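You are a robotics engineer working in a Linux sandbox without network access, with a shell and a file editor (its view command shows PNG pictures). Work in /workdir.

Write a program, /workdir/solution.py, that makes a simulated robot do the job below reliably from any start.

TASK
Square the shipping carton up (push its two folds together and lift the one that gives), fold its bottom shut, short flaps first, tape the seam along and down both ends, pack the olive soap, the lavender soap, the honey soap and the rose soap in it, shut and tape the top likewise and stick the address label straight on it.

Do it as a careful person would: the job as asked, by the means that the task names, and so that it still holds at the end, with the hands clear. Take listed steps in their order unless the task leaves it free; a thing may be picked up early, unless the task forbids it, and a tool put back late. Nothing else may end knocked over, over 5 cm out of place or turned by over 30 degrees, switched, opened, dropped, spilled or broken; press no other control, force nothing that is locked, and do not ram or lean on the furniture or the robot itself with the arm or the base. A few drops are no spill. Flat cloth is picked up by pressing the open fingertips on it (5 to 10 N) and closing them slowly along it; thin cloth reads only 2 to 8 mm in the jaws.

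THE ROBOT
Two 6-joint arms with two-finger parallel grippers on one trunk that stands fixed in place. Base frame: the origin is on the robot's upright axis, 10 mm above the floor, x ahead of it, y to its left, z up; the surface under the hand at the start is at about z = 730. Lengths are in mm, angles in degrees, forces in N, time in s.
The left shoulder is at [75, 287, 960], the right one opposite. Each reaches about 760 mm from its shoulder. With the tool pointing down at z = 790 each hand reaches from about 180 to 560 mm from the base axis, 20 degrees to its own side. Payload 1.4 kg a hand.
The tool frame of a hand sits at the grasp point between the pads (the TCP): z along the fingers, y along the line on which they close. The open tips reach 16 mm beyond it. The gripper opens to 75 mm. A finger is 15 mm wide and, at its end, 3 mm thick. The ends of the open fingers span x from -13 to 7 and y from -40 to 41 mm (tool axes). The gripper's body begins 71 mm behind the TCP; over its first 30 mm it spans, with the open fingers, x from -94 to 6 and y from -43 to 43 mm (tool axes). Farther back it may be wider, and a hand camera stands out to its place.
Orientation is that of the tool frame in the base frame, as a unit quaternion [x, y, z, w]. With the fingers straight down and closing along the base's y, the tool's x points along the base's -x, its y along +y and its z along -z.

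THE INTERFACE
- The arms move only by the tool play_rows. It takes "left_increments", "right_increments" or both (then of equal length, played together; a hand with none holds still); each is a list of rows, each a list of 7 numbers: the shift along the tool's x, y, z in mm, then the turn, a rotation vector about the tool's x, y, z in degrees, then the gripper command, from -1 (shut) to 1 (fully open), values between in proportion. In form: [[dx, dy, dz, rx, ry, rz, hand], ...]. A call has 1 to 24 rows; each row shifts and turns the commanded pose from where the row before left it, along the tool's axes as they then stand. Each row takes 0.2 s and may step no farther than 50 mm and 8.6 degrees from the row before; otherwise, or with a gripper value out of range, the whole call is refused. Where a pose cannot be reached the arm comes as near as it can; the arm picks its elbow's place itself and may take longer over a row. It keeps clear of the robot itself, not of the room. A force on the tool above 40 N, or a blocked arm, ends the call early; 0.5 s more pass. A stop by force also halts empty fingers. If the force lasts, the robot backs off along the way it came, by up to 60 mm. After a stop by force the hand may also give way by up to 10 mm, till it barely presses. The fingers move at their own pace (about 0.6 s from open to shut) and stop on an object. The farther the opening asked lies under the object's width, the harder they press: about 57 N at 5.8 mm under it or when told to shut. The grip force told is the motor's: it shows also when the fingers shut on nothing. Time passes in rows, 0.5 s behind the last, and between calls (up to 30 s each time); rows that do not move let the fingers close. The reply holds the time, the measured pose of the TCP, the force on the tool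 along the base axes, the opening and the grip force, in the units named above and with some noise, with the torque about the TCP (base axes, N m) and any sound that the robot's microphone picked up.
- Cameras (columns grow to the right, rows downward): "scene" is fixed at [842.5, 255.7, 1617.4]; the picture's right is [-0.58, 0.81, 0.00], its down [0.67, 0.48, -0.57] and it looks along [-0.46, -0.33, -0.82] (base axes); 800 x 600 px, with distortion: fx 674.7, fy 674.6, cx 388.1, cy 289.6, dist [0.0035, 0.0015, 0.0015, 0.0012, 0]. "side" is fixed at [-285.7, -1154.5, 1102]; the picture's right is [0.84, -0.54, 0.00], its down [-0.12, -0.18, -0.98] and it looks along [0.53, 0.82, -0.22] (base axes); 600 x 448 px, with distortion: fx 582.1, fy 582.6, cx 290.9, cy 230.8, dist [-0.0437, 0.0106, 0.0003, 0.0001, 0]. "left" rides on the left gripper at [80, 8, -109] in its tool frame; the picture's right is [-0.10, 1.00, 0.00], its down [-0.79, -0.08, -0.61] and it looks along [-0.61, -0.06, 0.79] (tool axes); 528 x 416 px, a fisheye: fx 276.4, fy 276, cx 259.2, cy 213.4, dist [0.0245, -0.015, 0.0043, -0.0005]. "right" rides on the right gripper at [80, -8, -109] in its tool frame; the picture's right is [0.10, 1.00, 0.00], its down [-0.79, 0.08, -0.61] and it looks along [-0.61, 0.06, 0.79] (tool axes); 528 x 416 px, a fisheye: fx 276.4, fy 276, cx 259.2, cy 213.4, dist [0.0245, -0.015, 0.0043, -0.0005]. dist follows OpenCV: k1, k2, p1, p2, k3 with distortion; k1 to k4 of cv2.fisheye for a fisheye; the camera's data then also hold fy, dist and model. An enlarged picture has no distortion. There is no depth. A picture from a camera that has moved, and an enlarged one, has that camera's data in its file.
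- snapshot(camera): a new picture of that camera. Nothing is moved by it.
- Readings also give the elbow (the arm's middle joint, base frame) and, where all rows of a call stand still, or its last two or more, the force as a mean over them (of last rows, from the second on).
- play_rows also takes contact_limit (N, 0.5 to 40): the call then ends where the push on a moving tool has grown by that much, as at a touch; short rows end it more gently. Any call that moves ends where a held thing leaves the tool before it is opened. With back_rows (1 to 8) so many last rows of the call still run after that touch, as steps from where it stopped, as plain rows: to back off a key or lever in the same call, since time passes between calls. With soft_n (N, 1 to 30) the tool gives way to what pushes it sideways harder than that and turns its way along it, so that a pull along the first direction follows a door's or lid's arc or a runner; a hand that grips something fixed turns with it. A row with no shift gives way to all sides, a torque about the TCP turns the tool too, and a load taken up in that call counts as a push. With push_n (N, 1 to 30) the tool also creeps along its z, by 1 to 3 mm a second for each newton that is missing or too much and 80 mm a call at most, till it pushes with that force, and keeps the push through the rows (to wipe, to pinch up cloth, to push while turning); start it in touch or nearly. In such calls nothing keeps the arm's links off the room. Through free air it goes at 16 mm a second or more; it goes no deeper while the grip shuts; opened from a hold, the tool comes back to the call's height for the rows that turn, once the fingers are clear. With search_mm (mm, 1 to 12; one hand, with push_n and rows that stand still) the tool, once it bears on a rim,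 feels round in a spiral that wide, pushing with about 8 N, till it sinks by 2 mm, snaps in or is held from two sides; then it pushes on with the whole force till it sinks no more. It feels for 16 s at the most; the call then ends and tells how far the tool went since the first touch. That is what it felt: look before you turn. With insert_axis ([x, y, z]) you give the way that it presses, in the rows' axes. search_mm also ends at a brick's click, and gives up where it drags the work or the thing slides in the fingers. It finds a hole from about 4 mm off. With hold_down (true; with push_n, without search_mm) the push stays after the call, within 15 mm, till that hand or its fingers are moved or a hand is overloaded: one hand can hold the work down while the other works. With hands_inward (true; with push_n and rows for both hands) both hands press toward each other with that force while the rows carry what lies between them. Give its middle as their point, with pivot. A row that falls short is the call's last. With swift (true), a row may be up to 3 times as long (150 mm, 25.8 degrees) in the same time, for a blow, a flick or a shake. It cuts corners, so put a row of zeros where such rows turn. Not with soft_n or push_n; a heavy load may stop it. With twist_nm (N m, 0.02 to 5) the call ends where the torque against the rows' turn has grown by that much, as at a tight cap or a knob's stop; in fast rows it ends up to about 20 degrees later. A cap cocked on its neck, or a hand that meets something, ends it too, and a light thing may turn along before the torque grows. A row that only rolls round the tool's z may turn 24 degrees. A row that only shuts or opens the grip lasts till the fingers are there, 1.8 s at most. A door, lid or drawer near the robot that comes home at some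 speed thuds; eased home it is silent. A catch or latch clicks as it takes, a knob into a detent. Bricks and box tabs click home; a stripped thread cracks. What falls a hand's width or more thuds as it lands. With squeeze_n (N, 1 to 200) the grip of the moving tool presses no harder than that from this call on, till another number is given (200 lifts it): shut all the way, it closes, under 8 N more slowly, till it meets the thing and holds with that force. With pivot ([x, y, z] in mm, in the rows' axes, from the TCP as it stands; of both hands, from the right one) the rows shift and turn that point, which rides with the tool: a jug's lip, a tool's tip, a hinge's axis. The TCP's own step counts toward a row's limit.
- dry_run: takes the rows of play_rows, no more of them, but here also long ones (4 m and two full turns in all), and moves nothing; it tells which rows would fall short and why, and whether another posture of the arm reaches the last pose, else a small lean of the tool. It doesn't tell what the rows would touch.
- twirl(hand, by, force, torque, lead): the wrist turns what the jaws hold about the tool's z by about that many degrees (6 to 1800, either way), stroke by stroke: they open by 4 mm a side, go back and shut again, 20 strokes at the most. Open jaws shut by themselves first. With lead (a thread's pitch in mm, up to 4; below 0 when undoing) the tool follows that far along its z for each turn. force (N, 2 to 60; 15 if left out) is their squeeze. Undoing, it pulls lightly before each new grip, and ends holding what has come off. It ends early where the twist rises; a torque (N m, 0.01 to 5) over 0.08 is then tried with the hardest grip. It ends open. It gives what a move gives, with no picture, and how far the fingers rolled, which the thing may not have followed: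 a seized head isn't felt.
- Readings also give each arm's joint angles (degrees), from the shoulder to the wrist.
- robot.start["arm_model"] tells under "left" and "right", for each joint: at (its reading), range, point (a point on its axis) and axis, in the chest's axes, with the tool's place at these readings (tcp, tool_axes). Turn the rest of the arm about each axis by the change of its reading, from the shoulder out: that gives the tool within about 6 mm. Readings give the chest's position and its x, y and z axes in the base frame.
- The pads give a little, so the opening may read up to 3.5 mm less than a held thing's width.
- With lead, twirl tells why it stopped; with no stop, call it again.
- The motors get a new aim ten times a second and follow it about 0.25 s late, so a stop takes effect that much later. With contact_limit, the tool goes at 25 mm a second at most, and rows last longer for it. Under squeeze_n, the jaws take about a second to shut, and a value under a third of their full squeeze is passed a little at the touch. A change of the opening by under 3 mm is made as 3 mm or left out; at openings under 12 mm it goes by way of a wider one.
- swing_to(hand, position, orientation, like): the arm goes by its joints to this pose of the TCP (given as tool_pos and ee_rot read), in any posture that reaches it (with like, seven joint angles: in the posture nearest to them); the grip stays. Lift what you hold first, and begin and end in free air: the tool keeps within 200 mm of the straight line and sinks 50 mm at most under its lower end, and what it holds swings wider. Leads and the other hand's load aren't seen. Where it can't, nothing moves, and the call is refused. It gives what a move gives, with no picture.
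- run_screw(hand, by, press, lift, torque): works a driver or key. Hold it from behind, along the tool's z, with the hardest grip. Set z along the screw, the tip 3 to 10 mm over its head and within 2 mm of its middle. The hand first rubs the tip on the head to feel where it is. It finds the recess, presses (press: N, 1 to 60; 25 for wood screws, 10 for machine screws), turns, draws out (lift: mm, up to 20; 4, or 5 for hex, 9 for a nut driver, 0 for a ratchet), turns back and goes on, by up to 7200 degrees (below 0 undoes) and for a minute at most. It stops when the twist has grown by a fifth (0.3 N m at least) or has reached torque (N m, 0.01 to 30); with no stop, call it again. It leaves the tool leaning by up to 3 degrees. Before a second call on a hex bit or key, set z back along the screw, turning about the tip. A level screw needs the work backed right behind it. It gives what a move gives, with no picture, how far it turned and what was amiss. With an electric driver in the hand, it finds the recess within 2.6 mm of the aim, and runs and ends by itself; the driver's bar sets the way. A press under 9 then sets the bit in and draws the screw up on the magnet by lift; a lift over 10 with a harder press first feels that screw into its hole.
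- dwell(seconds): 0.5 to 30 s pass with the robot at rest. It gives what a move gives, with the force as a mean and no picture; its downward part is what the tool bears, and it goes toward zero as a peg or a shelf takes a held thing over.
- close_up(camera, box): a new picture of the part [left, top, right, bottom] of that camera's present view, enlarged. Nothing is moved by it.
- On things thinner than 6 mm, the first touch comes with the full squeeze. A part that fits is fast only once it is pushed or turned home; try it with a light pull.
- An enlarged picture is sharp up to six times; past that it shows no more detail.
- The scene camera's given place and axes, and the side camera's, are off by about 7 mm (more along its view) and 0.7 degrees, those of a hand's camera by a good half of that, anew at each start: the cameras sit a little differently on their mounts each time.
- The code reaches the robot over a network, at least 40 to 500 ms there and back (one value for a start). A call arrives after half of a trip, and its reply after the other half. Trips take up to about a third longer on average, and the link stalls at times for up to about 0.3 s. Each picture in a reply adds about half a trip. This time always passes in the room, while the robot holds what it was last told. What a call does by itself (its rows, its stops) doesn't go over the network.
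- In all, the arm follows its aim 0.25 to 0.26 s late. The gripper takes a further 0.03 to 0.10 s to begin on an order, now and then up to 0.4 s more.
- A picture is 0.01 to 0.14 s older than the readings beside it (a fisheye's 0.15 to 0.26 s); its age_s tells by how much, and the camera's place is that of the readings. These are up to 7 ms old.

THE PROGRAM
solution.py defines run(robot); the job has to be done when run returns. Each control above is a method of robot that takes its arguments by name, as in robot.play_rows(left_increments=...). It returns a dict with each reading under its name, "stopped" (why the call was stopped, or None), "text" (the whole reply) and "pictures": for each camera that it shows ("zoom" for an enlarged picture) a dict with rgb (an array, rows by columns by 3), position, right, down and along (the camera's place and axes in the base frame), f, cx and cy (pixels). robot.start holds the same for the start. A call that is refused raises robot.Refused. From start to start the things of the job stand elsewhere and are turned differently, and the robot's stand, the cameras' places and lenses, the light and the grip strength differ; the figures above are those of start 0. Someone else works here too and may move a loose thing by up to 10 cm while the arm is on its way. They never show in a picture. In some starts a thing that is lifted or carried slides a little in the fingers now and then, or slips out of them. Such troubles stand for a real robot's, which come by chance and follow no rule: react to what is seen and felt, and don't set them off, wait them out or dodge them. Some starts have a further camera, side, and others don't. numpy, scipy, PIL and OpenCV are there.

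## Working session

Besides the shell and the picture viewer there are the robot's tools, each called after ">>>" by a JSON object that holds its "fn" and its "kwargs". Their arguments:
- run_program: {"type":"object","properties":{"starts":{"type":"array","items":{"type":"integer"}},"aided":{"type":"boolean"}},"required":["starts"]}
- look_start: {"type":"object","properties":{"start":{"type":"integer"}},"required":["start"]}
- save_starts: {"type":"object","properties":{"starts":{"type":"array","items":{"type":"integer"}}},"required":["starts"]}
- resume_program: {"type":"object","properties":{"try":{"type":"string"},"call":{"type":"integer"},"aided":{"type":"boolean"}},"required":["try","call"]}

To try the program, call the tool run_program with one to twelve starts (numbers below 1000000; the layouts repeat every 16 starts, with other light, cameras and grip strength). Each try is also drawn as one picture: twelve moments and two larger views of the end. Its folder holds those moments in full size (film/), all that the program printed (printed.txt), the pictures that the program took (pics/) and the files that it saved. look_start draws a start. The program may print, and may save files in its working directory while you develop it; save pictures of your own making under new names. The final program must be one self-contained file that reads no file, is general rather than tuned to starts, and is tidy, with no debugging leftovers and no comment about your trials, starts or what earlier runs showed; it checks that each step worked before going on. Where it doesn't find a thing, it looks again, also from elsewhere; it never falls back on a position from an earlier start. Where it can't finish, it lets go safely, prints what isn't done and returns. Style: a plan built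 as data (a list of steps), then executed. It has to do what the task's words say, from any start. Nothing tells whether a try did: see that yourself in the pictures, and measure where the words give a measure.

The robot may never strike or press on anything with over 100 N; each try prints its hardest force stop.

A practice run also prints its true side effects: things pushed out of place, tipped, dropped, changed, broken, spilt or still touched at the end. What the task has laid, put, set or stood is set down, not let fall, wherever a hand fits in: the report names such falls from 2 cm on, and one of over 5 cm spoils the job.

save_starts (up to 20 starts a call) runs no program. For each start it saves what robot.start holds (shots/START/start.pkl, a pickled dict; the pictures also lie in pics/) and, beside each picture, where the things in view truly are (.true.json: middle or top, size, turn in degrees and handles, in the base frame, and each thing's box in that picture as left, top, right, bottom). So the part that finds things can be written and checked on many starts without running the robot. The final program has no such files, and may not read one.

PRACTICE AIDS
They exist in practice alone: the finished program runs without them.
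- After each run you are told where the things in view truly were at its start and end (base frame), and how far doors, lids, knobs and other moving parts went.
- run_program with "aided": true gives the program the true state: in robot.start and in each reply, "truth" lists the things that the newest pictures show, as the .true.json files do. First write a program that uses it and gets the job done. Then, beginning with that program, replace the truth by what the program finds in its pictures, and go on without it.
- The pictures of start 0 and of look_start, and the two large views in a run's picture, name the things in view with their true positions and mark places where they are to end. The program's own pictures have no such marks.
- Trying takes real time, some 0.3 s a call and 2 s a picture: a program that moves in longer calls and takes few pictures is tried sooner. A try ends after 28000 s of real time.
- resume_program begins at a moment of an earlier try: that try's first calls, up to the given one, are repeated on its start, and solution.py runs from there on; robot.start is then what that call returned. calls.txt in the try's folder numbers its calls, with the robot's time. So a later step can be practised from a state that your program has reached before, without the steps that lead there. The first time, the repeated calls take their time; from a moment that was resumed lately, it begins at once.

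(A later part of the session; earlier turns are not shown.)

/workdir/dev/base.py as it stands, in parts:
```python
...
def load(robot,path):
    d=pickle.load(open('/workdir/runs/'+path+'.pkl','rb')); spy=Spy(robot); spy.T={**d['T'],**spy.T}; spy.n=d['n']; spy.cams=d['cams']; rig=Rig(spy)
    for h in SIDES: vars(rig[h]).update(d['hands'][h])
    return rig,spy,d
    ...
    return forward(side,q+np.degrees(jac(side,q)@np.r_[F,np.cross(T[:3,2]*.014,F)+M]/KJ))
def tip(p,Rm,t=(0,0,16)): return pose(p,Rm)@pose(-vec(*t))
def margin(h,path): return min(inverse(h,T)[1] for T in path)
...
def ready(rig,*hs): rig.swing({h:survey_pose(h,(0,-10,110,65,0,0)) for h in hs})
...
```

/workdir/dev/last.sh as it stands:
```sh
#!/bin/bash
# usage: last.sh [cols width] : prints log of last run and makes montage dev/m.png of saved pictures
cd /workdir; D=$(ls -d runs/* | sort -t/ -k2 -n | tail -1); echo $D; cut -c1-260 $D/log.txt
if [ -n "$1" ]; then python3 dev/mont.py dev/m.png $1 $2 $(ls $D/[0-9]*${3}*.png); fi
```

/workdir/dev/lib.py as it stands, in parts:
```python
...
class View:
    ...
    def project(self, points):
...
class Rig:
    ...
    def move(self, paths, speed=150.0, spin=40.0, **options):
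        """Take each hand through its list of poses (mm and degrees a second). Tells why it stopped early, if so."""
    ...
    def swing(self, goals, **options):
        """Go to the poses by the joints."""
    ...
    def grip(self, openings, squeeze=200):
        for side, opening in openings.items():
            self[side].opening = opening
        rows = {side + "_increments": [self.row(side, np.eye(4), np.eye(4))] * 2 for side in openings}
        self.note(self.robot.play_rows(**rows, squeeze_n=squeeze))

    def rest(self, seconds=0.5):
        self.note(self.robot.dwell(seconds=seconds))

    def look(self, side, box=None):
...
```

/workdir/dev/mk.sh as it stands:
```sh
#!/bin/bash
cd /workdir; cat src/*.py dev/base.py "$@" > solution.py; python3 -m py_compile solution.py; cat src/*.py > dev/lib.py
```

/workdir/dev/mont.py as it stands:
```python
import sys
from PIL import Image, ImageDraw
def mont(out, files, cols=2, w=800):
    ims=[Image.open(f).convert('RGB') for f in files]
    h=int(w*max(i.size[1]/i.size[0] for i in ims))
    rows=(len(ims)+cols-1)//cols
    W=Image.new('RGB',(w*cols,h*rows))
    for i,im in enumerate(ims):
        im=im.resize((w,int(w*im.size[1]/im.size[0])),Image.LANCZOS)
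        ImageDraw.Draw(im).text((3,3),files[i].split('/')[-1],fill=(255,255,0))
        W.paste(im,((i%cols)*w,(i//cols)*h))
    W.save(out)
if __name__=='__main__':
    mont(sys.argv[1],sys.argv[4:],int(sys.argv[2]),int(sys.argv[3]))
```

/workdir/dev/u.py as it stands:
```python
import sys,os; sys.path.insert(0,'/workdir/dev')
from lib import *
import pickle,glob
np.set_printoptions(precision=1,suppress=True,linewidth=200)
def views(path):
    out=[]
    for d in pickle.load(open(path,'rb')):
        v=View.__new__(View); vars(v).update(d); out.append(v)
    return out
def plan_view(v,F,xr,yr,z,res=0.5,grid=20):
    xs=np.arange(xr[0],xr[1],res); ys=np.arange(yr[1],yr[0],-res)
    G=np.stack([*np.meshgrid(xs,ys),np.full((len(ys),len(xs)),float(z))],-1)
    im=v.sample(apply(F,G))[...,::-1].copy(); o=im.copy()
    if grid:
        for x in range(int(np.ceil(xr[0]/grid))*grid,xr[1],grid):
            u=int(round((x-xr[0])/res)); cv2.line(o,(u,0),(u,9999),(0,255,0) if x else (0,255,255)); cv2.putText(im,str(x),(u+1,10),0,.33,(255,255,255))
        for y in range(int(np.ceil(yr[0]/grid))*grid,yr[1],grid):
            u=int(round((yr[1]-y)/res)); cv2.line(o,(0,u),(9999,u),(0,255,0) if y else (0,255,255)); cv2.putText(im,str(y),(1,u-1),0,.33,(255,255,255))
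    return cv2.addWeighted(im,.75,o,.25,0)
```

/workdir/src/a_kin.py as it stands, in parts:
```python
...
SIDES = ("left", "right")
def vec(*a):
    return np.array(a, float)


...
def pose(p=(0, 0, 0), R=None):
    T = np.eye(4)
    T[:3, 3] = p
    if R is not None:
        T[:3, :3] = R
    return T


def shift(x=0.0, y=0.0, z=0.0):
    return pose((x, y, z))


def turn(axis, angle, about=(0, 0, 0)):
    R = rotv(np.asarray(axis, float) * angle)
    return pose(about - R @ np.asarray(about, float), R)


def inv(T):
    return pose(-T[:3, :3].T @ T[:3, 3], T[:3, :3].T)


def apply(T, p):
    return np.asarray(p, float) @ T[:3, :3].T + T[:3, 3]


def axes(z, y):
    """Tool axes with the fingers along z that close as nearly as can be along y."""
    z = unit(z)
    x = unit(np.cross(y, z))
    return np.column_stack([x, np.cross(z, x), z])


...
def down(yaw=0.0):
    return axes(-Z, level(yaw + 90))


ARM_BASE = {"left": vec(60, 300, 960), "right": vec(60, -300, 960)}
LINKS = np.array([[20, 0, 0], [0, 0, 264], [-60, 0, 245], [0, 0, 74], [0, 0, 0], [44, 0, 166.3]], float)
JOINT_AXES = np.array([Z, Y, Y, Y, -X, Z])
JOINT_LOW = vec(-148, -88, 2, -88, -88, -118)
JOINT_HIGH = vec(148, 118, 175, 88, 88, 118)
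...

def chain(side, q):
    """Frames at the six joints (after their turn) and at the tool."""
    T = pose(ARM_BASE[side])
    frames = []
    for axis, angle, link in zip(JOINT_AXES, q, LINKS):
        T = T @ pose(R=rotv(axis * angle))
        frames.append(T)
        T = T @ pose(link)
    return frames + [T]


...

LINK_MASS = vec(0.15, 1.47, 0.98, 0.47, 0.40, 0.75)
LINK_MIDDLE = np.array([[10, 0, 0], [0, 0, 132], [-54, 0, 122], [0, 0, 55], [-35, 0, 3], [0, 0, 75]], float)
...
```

>>> {"fn": "resume_program", "kwargs": {"try": "017_start7", "call": 204, "aided": true}}

```text
start 7: the program ran to its end; ended at 392 s after 41 calls; force stops 0; side effects: so carton left bottom is still touched; picture: runs/019_start7/film.png
truly, at the start (base frame, mm): shipping carton middle [412.0, -76.0, 735.0], turned -89.0 degrees; olive soap middle [323.0, 152.0, 750.0], turned 177.0 degrees; shipping carton inside top [372.0, -76.0, 812.0], turned -89.0 degrees; lavender soap middle [348.0, 287.0, 750.0], turned -26.0 degrees; honey soap middle [444.0, 115.0, 750.0], turned -3.0 degrees; rose soap middle [493.0, 283.0, 750.0], turned -161.0 degrees; address label middle [551.0, 151.0, 808.0], turned -89.0 degrees; shipping carton left bottom flap middle [331.0, -42.0, 742.0], turned to 0.0 degrees (shut 90.0, open 0.0); shipping carton front bottom flap middle [328.0, -77.0, 735.0], turned to 0.0 degrees (shut 90.0, open 0.0); shipping carton left wall middle [411.0, -41.0, 742.0], turned to 2.0 degrees (shut 90.0, open 0.0); shipping carton back bottom flap middle [330.0, -227.0, 744.0], turned to 0.0 degrees (shut 90.0, open 0.0); shipping carton left top flap middle [491.0, -39.0, 742.0], turned to 0.0 degrees (shut 90.0, open 0.0); label feeder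 middle [589.0, 152.0, 771.0], turned -89.0 degrees; shipping carton back wall middle [414.0, -226.0, 744.0], turned to 178.0 degrees (shut 90.0, open 0.0); shipping carton front top flap middle [496.0, -74.0, 735.0], turned to 0.0 degrees (shut 90.0, open 0.0); shipping carton right bottom flap middle [335.0, -262.0, 738.0], turned to -0.0 degrees (shut 90.0, open 0.0)
truly, at the end (base frame, mm): shipping carton middle [269.0, -136.0, 855.0], turned -112.0 degrees; olive soap middle [323.0, 152.0, 750.0], turned 177.0 degrees; shipping carton inside top [340.0, -164.0, 894.0], turned -112.0 degrees; lavender soap middle [348.0, 287.0, 750.0], turned -26.0 degrees; honey soap middle [444.0, 115.0, 750.0], turned -3.0 degrees; rose soap middle [493.0, 283.0, 750.0], turned -161.0 degrees; address label middle [551.0, 151.0, 808.0], turned -89.0 degrees; shipping carton left bottom flap middle [365.0, -88.0, 933.0], turned to 15.4 degrees (shut 90.0, open 0.0); shipping carton left wall middle [372.0, -80.0, 855.0], turned to 72.7 degrees (shut 90.0, open 0.0); shipping carton back bottom flap middle [390.0, -232.0, 939.0], turned to -1.5 degrees (shut 90.0, open 0.0); shipping carton front bottom flap middle [268.0, -135.0, 939.0], turned to -2.3 degrees (shut 90.0, open 0.0); shipping carton back wall middle [389.0, -232.0, 855.0], turned to 107.3 degrees (shut 90.0, open 0.0); shipping carton left top flap middle [371.0, -81.0, 775.0], turned to 1.2 degrees (shut 90.0, open 0.0); shipping carton right bottom flap middle [291.0, -281.0, 934.0], turned to 11.1 degrees (shut 90.0, open 0.0); shipping carton right wall middle [287.0, -287.0, 855.0], turned to 72.7 degrees (shut 90.0, open 0.0); shipping carton front top flap middle [270.0, -136.0, 771.0], turned to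 1.2 degrees (shut 90.0, open 0.0)
truly, parts that move: shipping carton left bottom flap turns from 90 (shut) to 0 (open) degrees: 0 at the start, -0.5 to 26.3 on the way, 15.4 at the end; shipping carton front bottom flap turns from 90 (shut) to 0 (open) degrees: 0 at the start, -10.1 to 0.2 on the way, -2.3 at the end; shipping carton left wall turns from 90 (shut) to 0 (open) degrees: 2 at the start, 2 to 92.4 on the way, 72.7 at the end; shipping carton back bottom flap turns from 90 (shut) to 0 (open) degrees: 0 at the start, -11.1 to 0.7 on the way, -1.5 at the end; shipping carton left top flap turns from 90 (shut) to 0 (open) degrees: 0 at the start, 0 to 1.2 on the way, 1.2 at the end; shipping carton back wall turns from 90 (shut) to 0 (open) degrees: 178 at the start, 87.6 to 178 on the way, 107.3 at the end; shipping carton front top flap turns from 90 (shut) to 0 (open) degrees: 0 at the start, -1.3 to 1.2 on the way, 1.2 at the end; shipping carton right bottom flap turns from 90 (shut) to 0 (open) degrees: -0 at the start, -0 to 26 on the way, 11.1 at the end
```

```bash
cd /workdir && dev/last.sh 4 380
```

```text
runs/019_start7
[211] f1 |l 376,68,957 e-5,17,-2 5d F-1,3,0 M11,-36,-27 w2.5 |r 431,-114,931 e37,7,43 13d F-4,-7,24 M-8,97,10 w0.0
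  T  337,-22,854 -56.0 90 W 62 118 b 5,26,0,-11 t 1,-4,?,14
   margin right 5
[220] swap |l 356,49,1001 e0,0,-1 1d F1,-1,-1 M0,-2,-2 w29.5 |r 472,-79,962 e0,0,-1 1d F-3,-1,-1 M-2,2,-3 w0.0
  T  333,-49,855 -62.0 90 W 69 111 b 0,11,-1,-2 t 1,-1,?,1
[224] f2 |l 384,-3,895 e1,-3,3 1d F0,0,3 M-10,-6,2 w0.0 |r 472,-79,962 e0,0,-1 1d F-4,-1,-1 M0,2,-1 w0.0
  T  379,-165,855 -49.0 90 W 75 105 b 4,11,-1,-2 t 1,?,-1,1
[228] free |l 310,299,991 e4,-1,-2 1d F1,0,0 M2,-3,-7 w0.0 |r 472,-79,962 e0,0,-1 1d F-3,0,-1 M-2,-3,-3 w0.0
  T  379,-165,855 -49.0 90 W 75 105 b 1,11,-1,-2 t 1,?,-1,1
19.997657249573948
[231] yaw |l 310,299,991 e4,-1,-2 1d F1,0,0 M-2,-1,-2 w0.0 |r 402,-186,962 e-1,1,-2 1d F2,0,1 M1,0,6 w0.0
  T  300,-76,855 -103.0 90 W 75 105 b 1,11,-1,-2 t ?,-1,-1,1
KEPT short at call 233
[237] l1 |l 431,-85,915 e23,-15,17 7d F4,0,9 M-28,35,13 w0.0 |r 400,-185,961 e-3,2,-2 1d F1,2,1 M0,-4,-4 w0.0
  T  313,-91,855 -119.0 90 W 64 116 b 26,11,-10,-3 t 1,?,1,-1
[243] l2 |l 414,-63,900 e5,6,1 2d F0,5,0 M-35,0,-11 w0.0 |r 354,-148,947 e-2,-3,-2 2d F-1,-4,5 M28,0,7 w0.0
  T  269,-136,855 -112.0 90 W 73 107 b 15,11,-2,-2 t 1,?,1,?
KEPT long at call 245
```

View /workdir/dev/m.png

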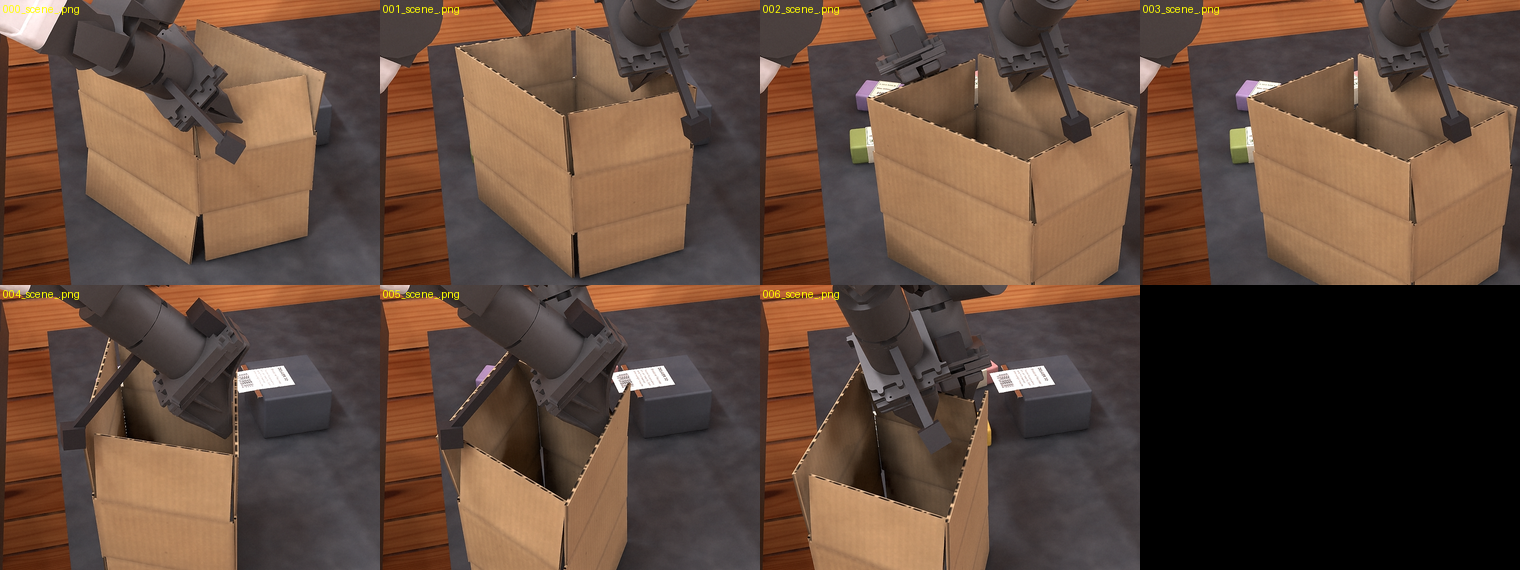

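```bash
cd /workdir
python3 - <<'EOF'
s=open('src/a_kin.py').read()
i=s.index('def chain(side, q):'); j=s.index('LINK_MASS')
s=s[:i]+'''def hinge(axis, angles):
    """Rotation matrices about one axis, for an array of angles in degrees."""
    a = np.radians(angles)[..., None, None]
    K = np.array([[0, -axis[2], axis[1]], [axis[2], 0, -axis[0]], [-axis[1], axis[0], 0]])
    return np.eye(3) + np.sin(a) * K + (1 - np.cos(a)) * (K @ K)


def chain(side, q):
    """Frames at the six joints (after their turn) and at the tool, for one or many sets of joint angles."""
    q = np.asarray(q, float)
    frames = np.tile(np.eye(4), (7, *q.shape[:-1], 1, 1))
    p, R = ARM_BASE[side], np.eye(3)
    for j in range(7):
        if j < 6:
            R = R @ hinge(JOINT_AXES[j], q[..., j])
        frames[j, ..., :3, :3], frames[j, ..., :3, 3] = R, p
        p = p + R @ LINKS[min(j, 5)]
    return frames


def forward(side, q):
    return chain(side, q)[6]


def inverse(side, T):
    """Joint angles for one or many tool poses, and how far they stay inside their ranges (negative: out of reach)."""
    R = T[..., :3, :3]
    w = T[..., :3, 3] - R @ LINKS[5] - ARM_BASE[side]
    q1 = np.degrees(np.arctan2(w[..., 1], w[..., 0]))
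    R = hinge(Z, -q1) @ R
    q5 = np.degrees(np.arcsin(np.clip(R[..., 1, 2], -1, 1)))
    pitch = (np.arctan2(R[..., 0, 2], R[..., 2, 2]) + 0.5) % (2 * np.pi) - 0.5
    r = np.hypot(w[..., 0], w[..., 1]) - 20 - 74 * np.sin(pitch)
    h = w[..., 2] - 74 * np.cos(pitch)
    d, a, b = np.hypot(r, h), 264.0, math.hypot(245, 60)
    bend = np.arccos(np.clip((d * d - a * a - b * b) / (2 * a * b), -1, 1))
    q2 = np.degrees(np.arctan2(r, h) - np.arctan2(b * np.sin(bend), a + b * np.cos(bend)))
    q3 = np.degrees(bend + math.atan2(60, 245))
    pitch = np.degrees(pitch)
    R = hinge(X, q5) @ hinge(Y, -pitch) @ R
    q = np.stack([q1, q2, q3, pitch - q2 - q3, q5, np.degrees(np.arctan2(R[..., 1, 0], R[..., 0, 0]))], axis=-1)
    return q, np.minimum(np.minimum(q - JOINT_LOW, JOINT_HIGH - q).min(-1), (a + b - d - 8) / 2)


'''+s[j:]
s+='''

JOINT_STIFFNESS = vec(260, 200, 280, 8.5, 9, 8)


def lean(side, T, force, at=(0, 0, 14)):
    """The pose to ask for so that the soft joints leave the tool at T, exerting a force at one of its points."""
    q = inverse(side, T)[0]
    frames = chain(side, q)[:6]
    turning = np.einsum("jab,jb->ja", frames[:, :3, :3], JOINT_AXES)
    torque = np.cross(turning, apply(T, at) - frames[:, :3, 3]) @ force / 1000
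    return forward(side, np.clip(q + np.degrees(torque / JOINT_STIFFNESS), JOINT_LOW, JOINT_HIGH))
'''
open('src/a_kin.py','w').write(s)
s=open('dev/base.py').read()
i=s.index('KJ=vec'); j=s.index('def tip(p')
open('dev/base.py','w').write(s[:i]+s[j:])
EOF
cat > dev/exp.py <<'EOF'

def run(robot):
    rig,spy,d=load(robot,'008_start7/sq'); L,R=rig['left'],rig['right']
    rig.move({h:shift(0,0,150)@rig[h].goal for h in SIDES}); ready(rig,*SIDES)
    cam=pose((400,250,1000),axes((0,-1,0),(0,0,-1)))
    c=[cam@turn(Z,a)@turn(X,b)@inv(L.mount) for a in range(0,360,15) for b in (0,-10,10)]
    rig.swing({'left':max(c,key=lambda T:inverse('left',T)[1]-(T[2,3]<850)*99)}); V=[]
    for yaw,o in ((0,0),(90,0),(90,75)):
        R.opening=o; rig.swing({'right':pose((400,-250,900),down(yaw))@shift(44,0,0)}); rig.grip({'right':o}); rig.rest()
        v=rig.look('left'); u=v.project(apply(R.pose,(-30,0,-110))); v=rig.look('left',[*(u-95),*(u+95)]); v.tool=R.pose; v.o=o; V.append(vars(v))
    pickle.dump(V,open('v.pkl','wb'))
EOF
dev/mk.sh dev/exp.py
```

```text
(no output)
```

>>> {"fn": "resume_program", "kwargs": {"try": "008_start7", "call": 74}}

```text
start 7: the program ran to its end; ended at 112 s after 18 calls; force stops 0; side effects: none; picture: runs/020_start7/film.png
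truly, at the start (base frame, mm): shipping carton middle [412.0, -76.0, 735.0], turned -89.0 degrees; olive soap middle [323.0, 152.0, 750.0], turned 177.0 degrees; shipping carton inside top [372.0, -76.0, 812.0], turned -89.0 degrees; lavender soap middle [348.0, 287.0, 750.0], turned -26.0 degrees; honey soap middle [444.0, 115.0, 750.0], turned -3.0 degrees; rose soap middle [493.0, 283.0, 750.0], turned -161.0 degrees; address label middle [551.0, 151.0, 808.0], turned -89.0 degrees; shipping carton left bottom flap middle [331.0, -42.0, 742.0], turned to 0.0 degrees (shut 90.0, open 0.0); shipping carton front bottom flap middle [328.0, -77.0, 735.0], turned to 0.0 degrees (shut 90.0, open 0.0); shipping carton left wall middle [411.0, -41.0, 742.0], turned to 2.0 degrees (shut 90.0, open 0.0); shipping carton back bottom flap middle [330.0, -227.0, 744.0], turned to 0.0 degrees (shut 90.0, open 0.0); shipping carton left top flap middle [491.0, -39.0, 742.0], turned to 0.0 degrees (shut 90.0, open 0.0); label feeder middle [589.0, 152.0, 771.0], turned -89.0 degrees; shipping carton back wall middle [414.0, -226.0, 744.0], turned to 178.0 degrees (shut 90.0, open 0.0); shipping carton front top flap middle [496.0, -74.0, 735.0], turned to 0.0 degrees (shut 90.0, open 0.0); shipping carton right bottom flap middle [335.0, -262.0, 738.0], turned to -0.0 degrees (shut 90.0, open 0.0)
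truly, at the end (base frame, mm): shipping carton middle [412.0, -75.0, 735.0], turned -89.0 degrees; olive soap middle [323.0, 152.0, 750.0], turned 177.0 degrees; shipping carton inside top [372.0, -76.0, 812.0], turned -89.0 degrees; lavender soap middle [348.0, 287.0, 750.0], turned -26.0 degrees; honey soap middle [444.0, 115.0, 750.0], turned -3.0 degrees; rose soap middle [493.0, 283.0, 750.0], turned -161.0 degrees; address label middle [551.0, 151.0, 808.0], turned -89.0 degrees; shipping carton right wall middle [415.0, -261.0, 738.0], turned to 2.0 degrees (shut 90.0, open 0.0); shipping carton back wall middle [414.0, -225.0, 744.0], turned to 178.0 degrees (shut 90.0, open 0.0); shipping carton right bottom flap middle [335.0, -262.0, 738.0], turned to -0.0 degrees (shut 90.0, open 0.0); shipping carton right top flap middle [495.0, -259.0, 738.0], turned to -0.0 degrees (shut 90.0, open 0.0); shipping carton back bottom flap middle [330.0, -227.0, 744.0], turned to 0.0 degrees (shut 90.0, open 0.0); shipping carton back top flap middle [498.0, -224.0, 744.0], turned to 0.0 degrees (shut 90.0, open 0.0); red tape gun middle [472.0, -466.0, 762.0], turned 11.0 degrees; label feeder middle [589.0, 152.0, 771.0], turned -89.0 degrees; shipping carton front bottom flap middle [328.0, -77.0, 735.0], turned to -0.0 degrees (shut 90.0, open 0.0)
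truly, parts that move: shipping carton left bottom flap turns from 90 (shut) to 0 (open) degrees: 0 at the start, 0 to 0 on the way, 0 at the end; shipping carton front bottom flap turns from 90 (shut) to 0 (open) degrees: 0 at the start, 0 to 0 on the way, -0 at the end; shipping carton left wall turns from 90 (shut) to 0 (open) degrees: 2 at the start, 2 to 2 on the way, 2 at the end; shipping carton back bottom flap turns from 90 (shut) to 0 (open) degrees: 0 at the start, 0 to 0 on the way, 0 at the end; shipping carton left top flap turns from 90 (shut) to 0 (open) degrees: 0 at the start, 0 to 0 on the way, 0 at the end; shipping carton back wall turns from 90 (shut) to 0 (open) degrees: 178 at the start, 178 to 178 on the way, 178 at the end; shipping carton front top flap turns from 90 (shut) to 0 (open) degrees: 0 at the start, 0 to 0 on the way, 0 at the end; shipping carton right bottom flap turns from 90 (shut) to 0 (open) degrees: -0 at the start, -0 to -0 on the way, -0 at the end
```

```bash
cd /workdir/dev && cat > t.py <<'EOF'
from u import *
V=views('/workdir/runs/020_start7/v.pkl'); o=[]
for k,v in enumerate(V):
    F=v.tool@(pose(R=np.column_stack([X,-Z,Y])) if k==0 else pose((-44,0,0),np.column_stack([Y,-Z,-X])))
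    im=plan_view(v,F,(-160,120) if k==0 else (-130,130),(-40,290),0,0.5); o.append((255*(im/255)**.6).astype('uint8'))
cv2.imwrite('m.png',np.hstack(o))
EOF
python3 t.py
```

```text
(no output)
```

View /workdir/dev/m.png

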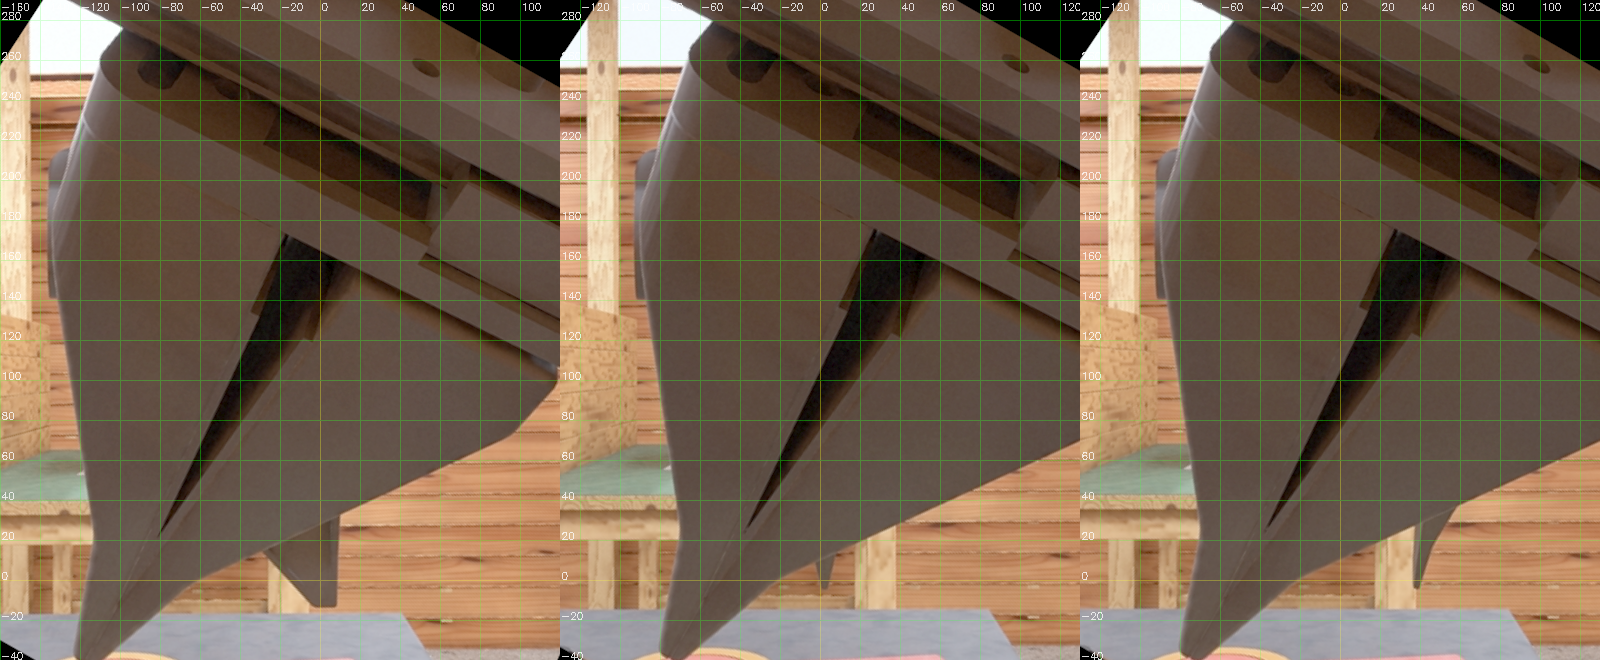

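```bash
cd /workdir && sed -i 's/c=\[cam@turn(Z,a)@turn(X,b)@inv(L.mount) for a in range(0,360,15) for b in (0,-10,10)\]/L.opening=75; c=[cam@turn(Z,a)@turn(X,b)@inv(L.mount) for a in range(0,360,15) for b in (-25,-30)]/' dev/exp.py && dev/mk.sh dev/exp.py && sed -i 's/020_start7/021_start7/' dev/t.py
```

```text
(no output)
```

>>> {"fn": "resume_program", "kwargs": {"try": "008_start7", "call": 74}}

```text
start 7: the program ran to its end; ended at 113 s after 18 calls; force stops 0; side effects: none; picture: runs/021_start7/film.png
truly, at the start (base frame, mm): shipping carton middle [412.0, -76.0, 735.0], turned -89.0 degrees; olive soap middle [323.0, 152.0, 750.0], turned 177.0 degrees; shipping carton inside top [372.0, -76.0, 812.0], turned -89.0 degrees; lavender soap middle [348.0, 287.0, 750.0], turned -26.0 degrees; honey soap middle [444.0, 115.0, 750.0], turned -3.0 degrees; rose soap middle [493.0, 283.0, 750.0], turned -161.0 degrees; address label middle [551.0, 151.0, 808.0], turned -89.0 degrees; shipping carton left bottom flap middle [331.0, -42.0, 742.0], turned to 0.0 degrees (shut 90.0, open 0.0); shipping carton front bottom flap middle [328.0, -77.0, 735.0], turned to 0.0 degrees (shut 90.0, open 0.0); shipping carton left wall middle [411.0, -41.0, 742.0], turned to 2.0 degrees (shut 90.0, open 0.0); shipping carton back bottom flap middle [330.0, -227.0, 744.0], turned to 0.0 degrees (shut 90.0, open 0.0); shipping carton left top flap middle [491.0, -39.0, 742.0], turned to 0.0 degrees (shut 90.0, open 0.0); label feeder middle [589.0, 152.0, 771.0], turned -89.0 degrees; shipping carton back wall middle [414.0, -226.0, 744.0], turned to 178.0 degrees (shut 90.0, open 0.0); shipping carton front top flap middle [496.0, -74.0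, 735.0], turned to 0.0 degrees (shut 90.0, open 0.0); shipping carton right bottom flap middle [335.0, -262.0, 738.0], turned to -0.0 degrees (shut 90.0, open 0.0)
truly, at the end (base frame, mm): shipping carton middle [412.0, -75.0, 735.0], turned -89.0 degrees; olive soap middle [323.0, 152.0, 750.0], turned 177.0 degrees; shipping carton inside top [372.0, -76.0, 812.0], turned -89.0 degrees; lavender soap middle [348.0, 287.0, 750.0], turned -26.0 degrees; honey soap middle [444.0, 115.0, 750.0], turned -3.0 degrees; rose soap middle [493.0, 283.0, 750.0], turned -161.0 degrees; address label middle [551.0, 151.0, 808.0], turned -89.0 degrees; shipping carton right wall middle [415.0, -261.0, 738.0], turned to 2.0 degrees (shut 90.0, open 0.0); shipping carton back wall middle [414.0, -225.0, 744.0], turned to 178.0 degrees (shut 90.0, open 0.0); shipping carton right bottom flap middle [335.0, -262.0, 738.0], turned to -0.0 degrees (shut 90.0, open 0.0); shipping carton right top flap middle [494.0, -259.0, 738.0], turned to -0.0 degrees (shut 90.0, open 0.0); shipping carton back bottom flap middle [330.0, -227.0, 744.0], turned to 0.0 degrees (shut 90.0, open 0.0); shipping carton back top flap middle [498.0, -224.0, 744.0], turned to 0.0 degrees (shut 90.0, open 0.0); red tape gun middle [472.0, -466.0, 762.0], turned 11.0 degrees; shipping carton front bottom flap middle [328.0, -77.0, 735.0], turned to 0.0 degrees (shut 90.0, open 0.0); shipping carton front top flap middle [496.0, -74.0, 735.0], turned to 0.0 degrees (shut 90.0, open 0.0)
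truly, parts that move: shipping carton left bottom flap turns from 90 (shut) to 0 (open) degrees: 0 at the start, 0 to 0 on the way, 0 at the end; shipping carton front bottom flap turns from 90 (shut) to 0 (open) degrees: 0 at the start, 0 to 0 on the way, 0 at the end; shipping carton left wall turns from 90 (shut) to 0 (open) degrees: 2 at the start, 2 to 2 on the way, 2 at the end; shipping carton back bottom flap turns from 90 (shut) to 0 (open) degrees: 0 at the start, 0 to 0 on the way, 0 at the end; shipping carton left top flap turns from 90 (shut) to 0 (open) degrees: 0 at the start, 0 to 0 on the way, 0 at the end; shipping carton back wall turns from 90 (shut) to 0 (open) degrees: 178 at the start, 178 to 178 on the way, 178 at the end; shipping carton front top flap turns from 90 (shut) to 0 (open) degrees: 0 at the start, 0 to 0 on the way, 0 at the end; shipping carton right bottom flap turns from 90 (shut) to 0 (open) degrees: -0 at the start, -0 to -0 on the way, -0 at the end
```

```bash
cd /workdir/dev && python3 t.py
```

```text
(no output)
```

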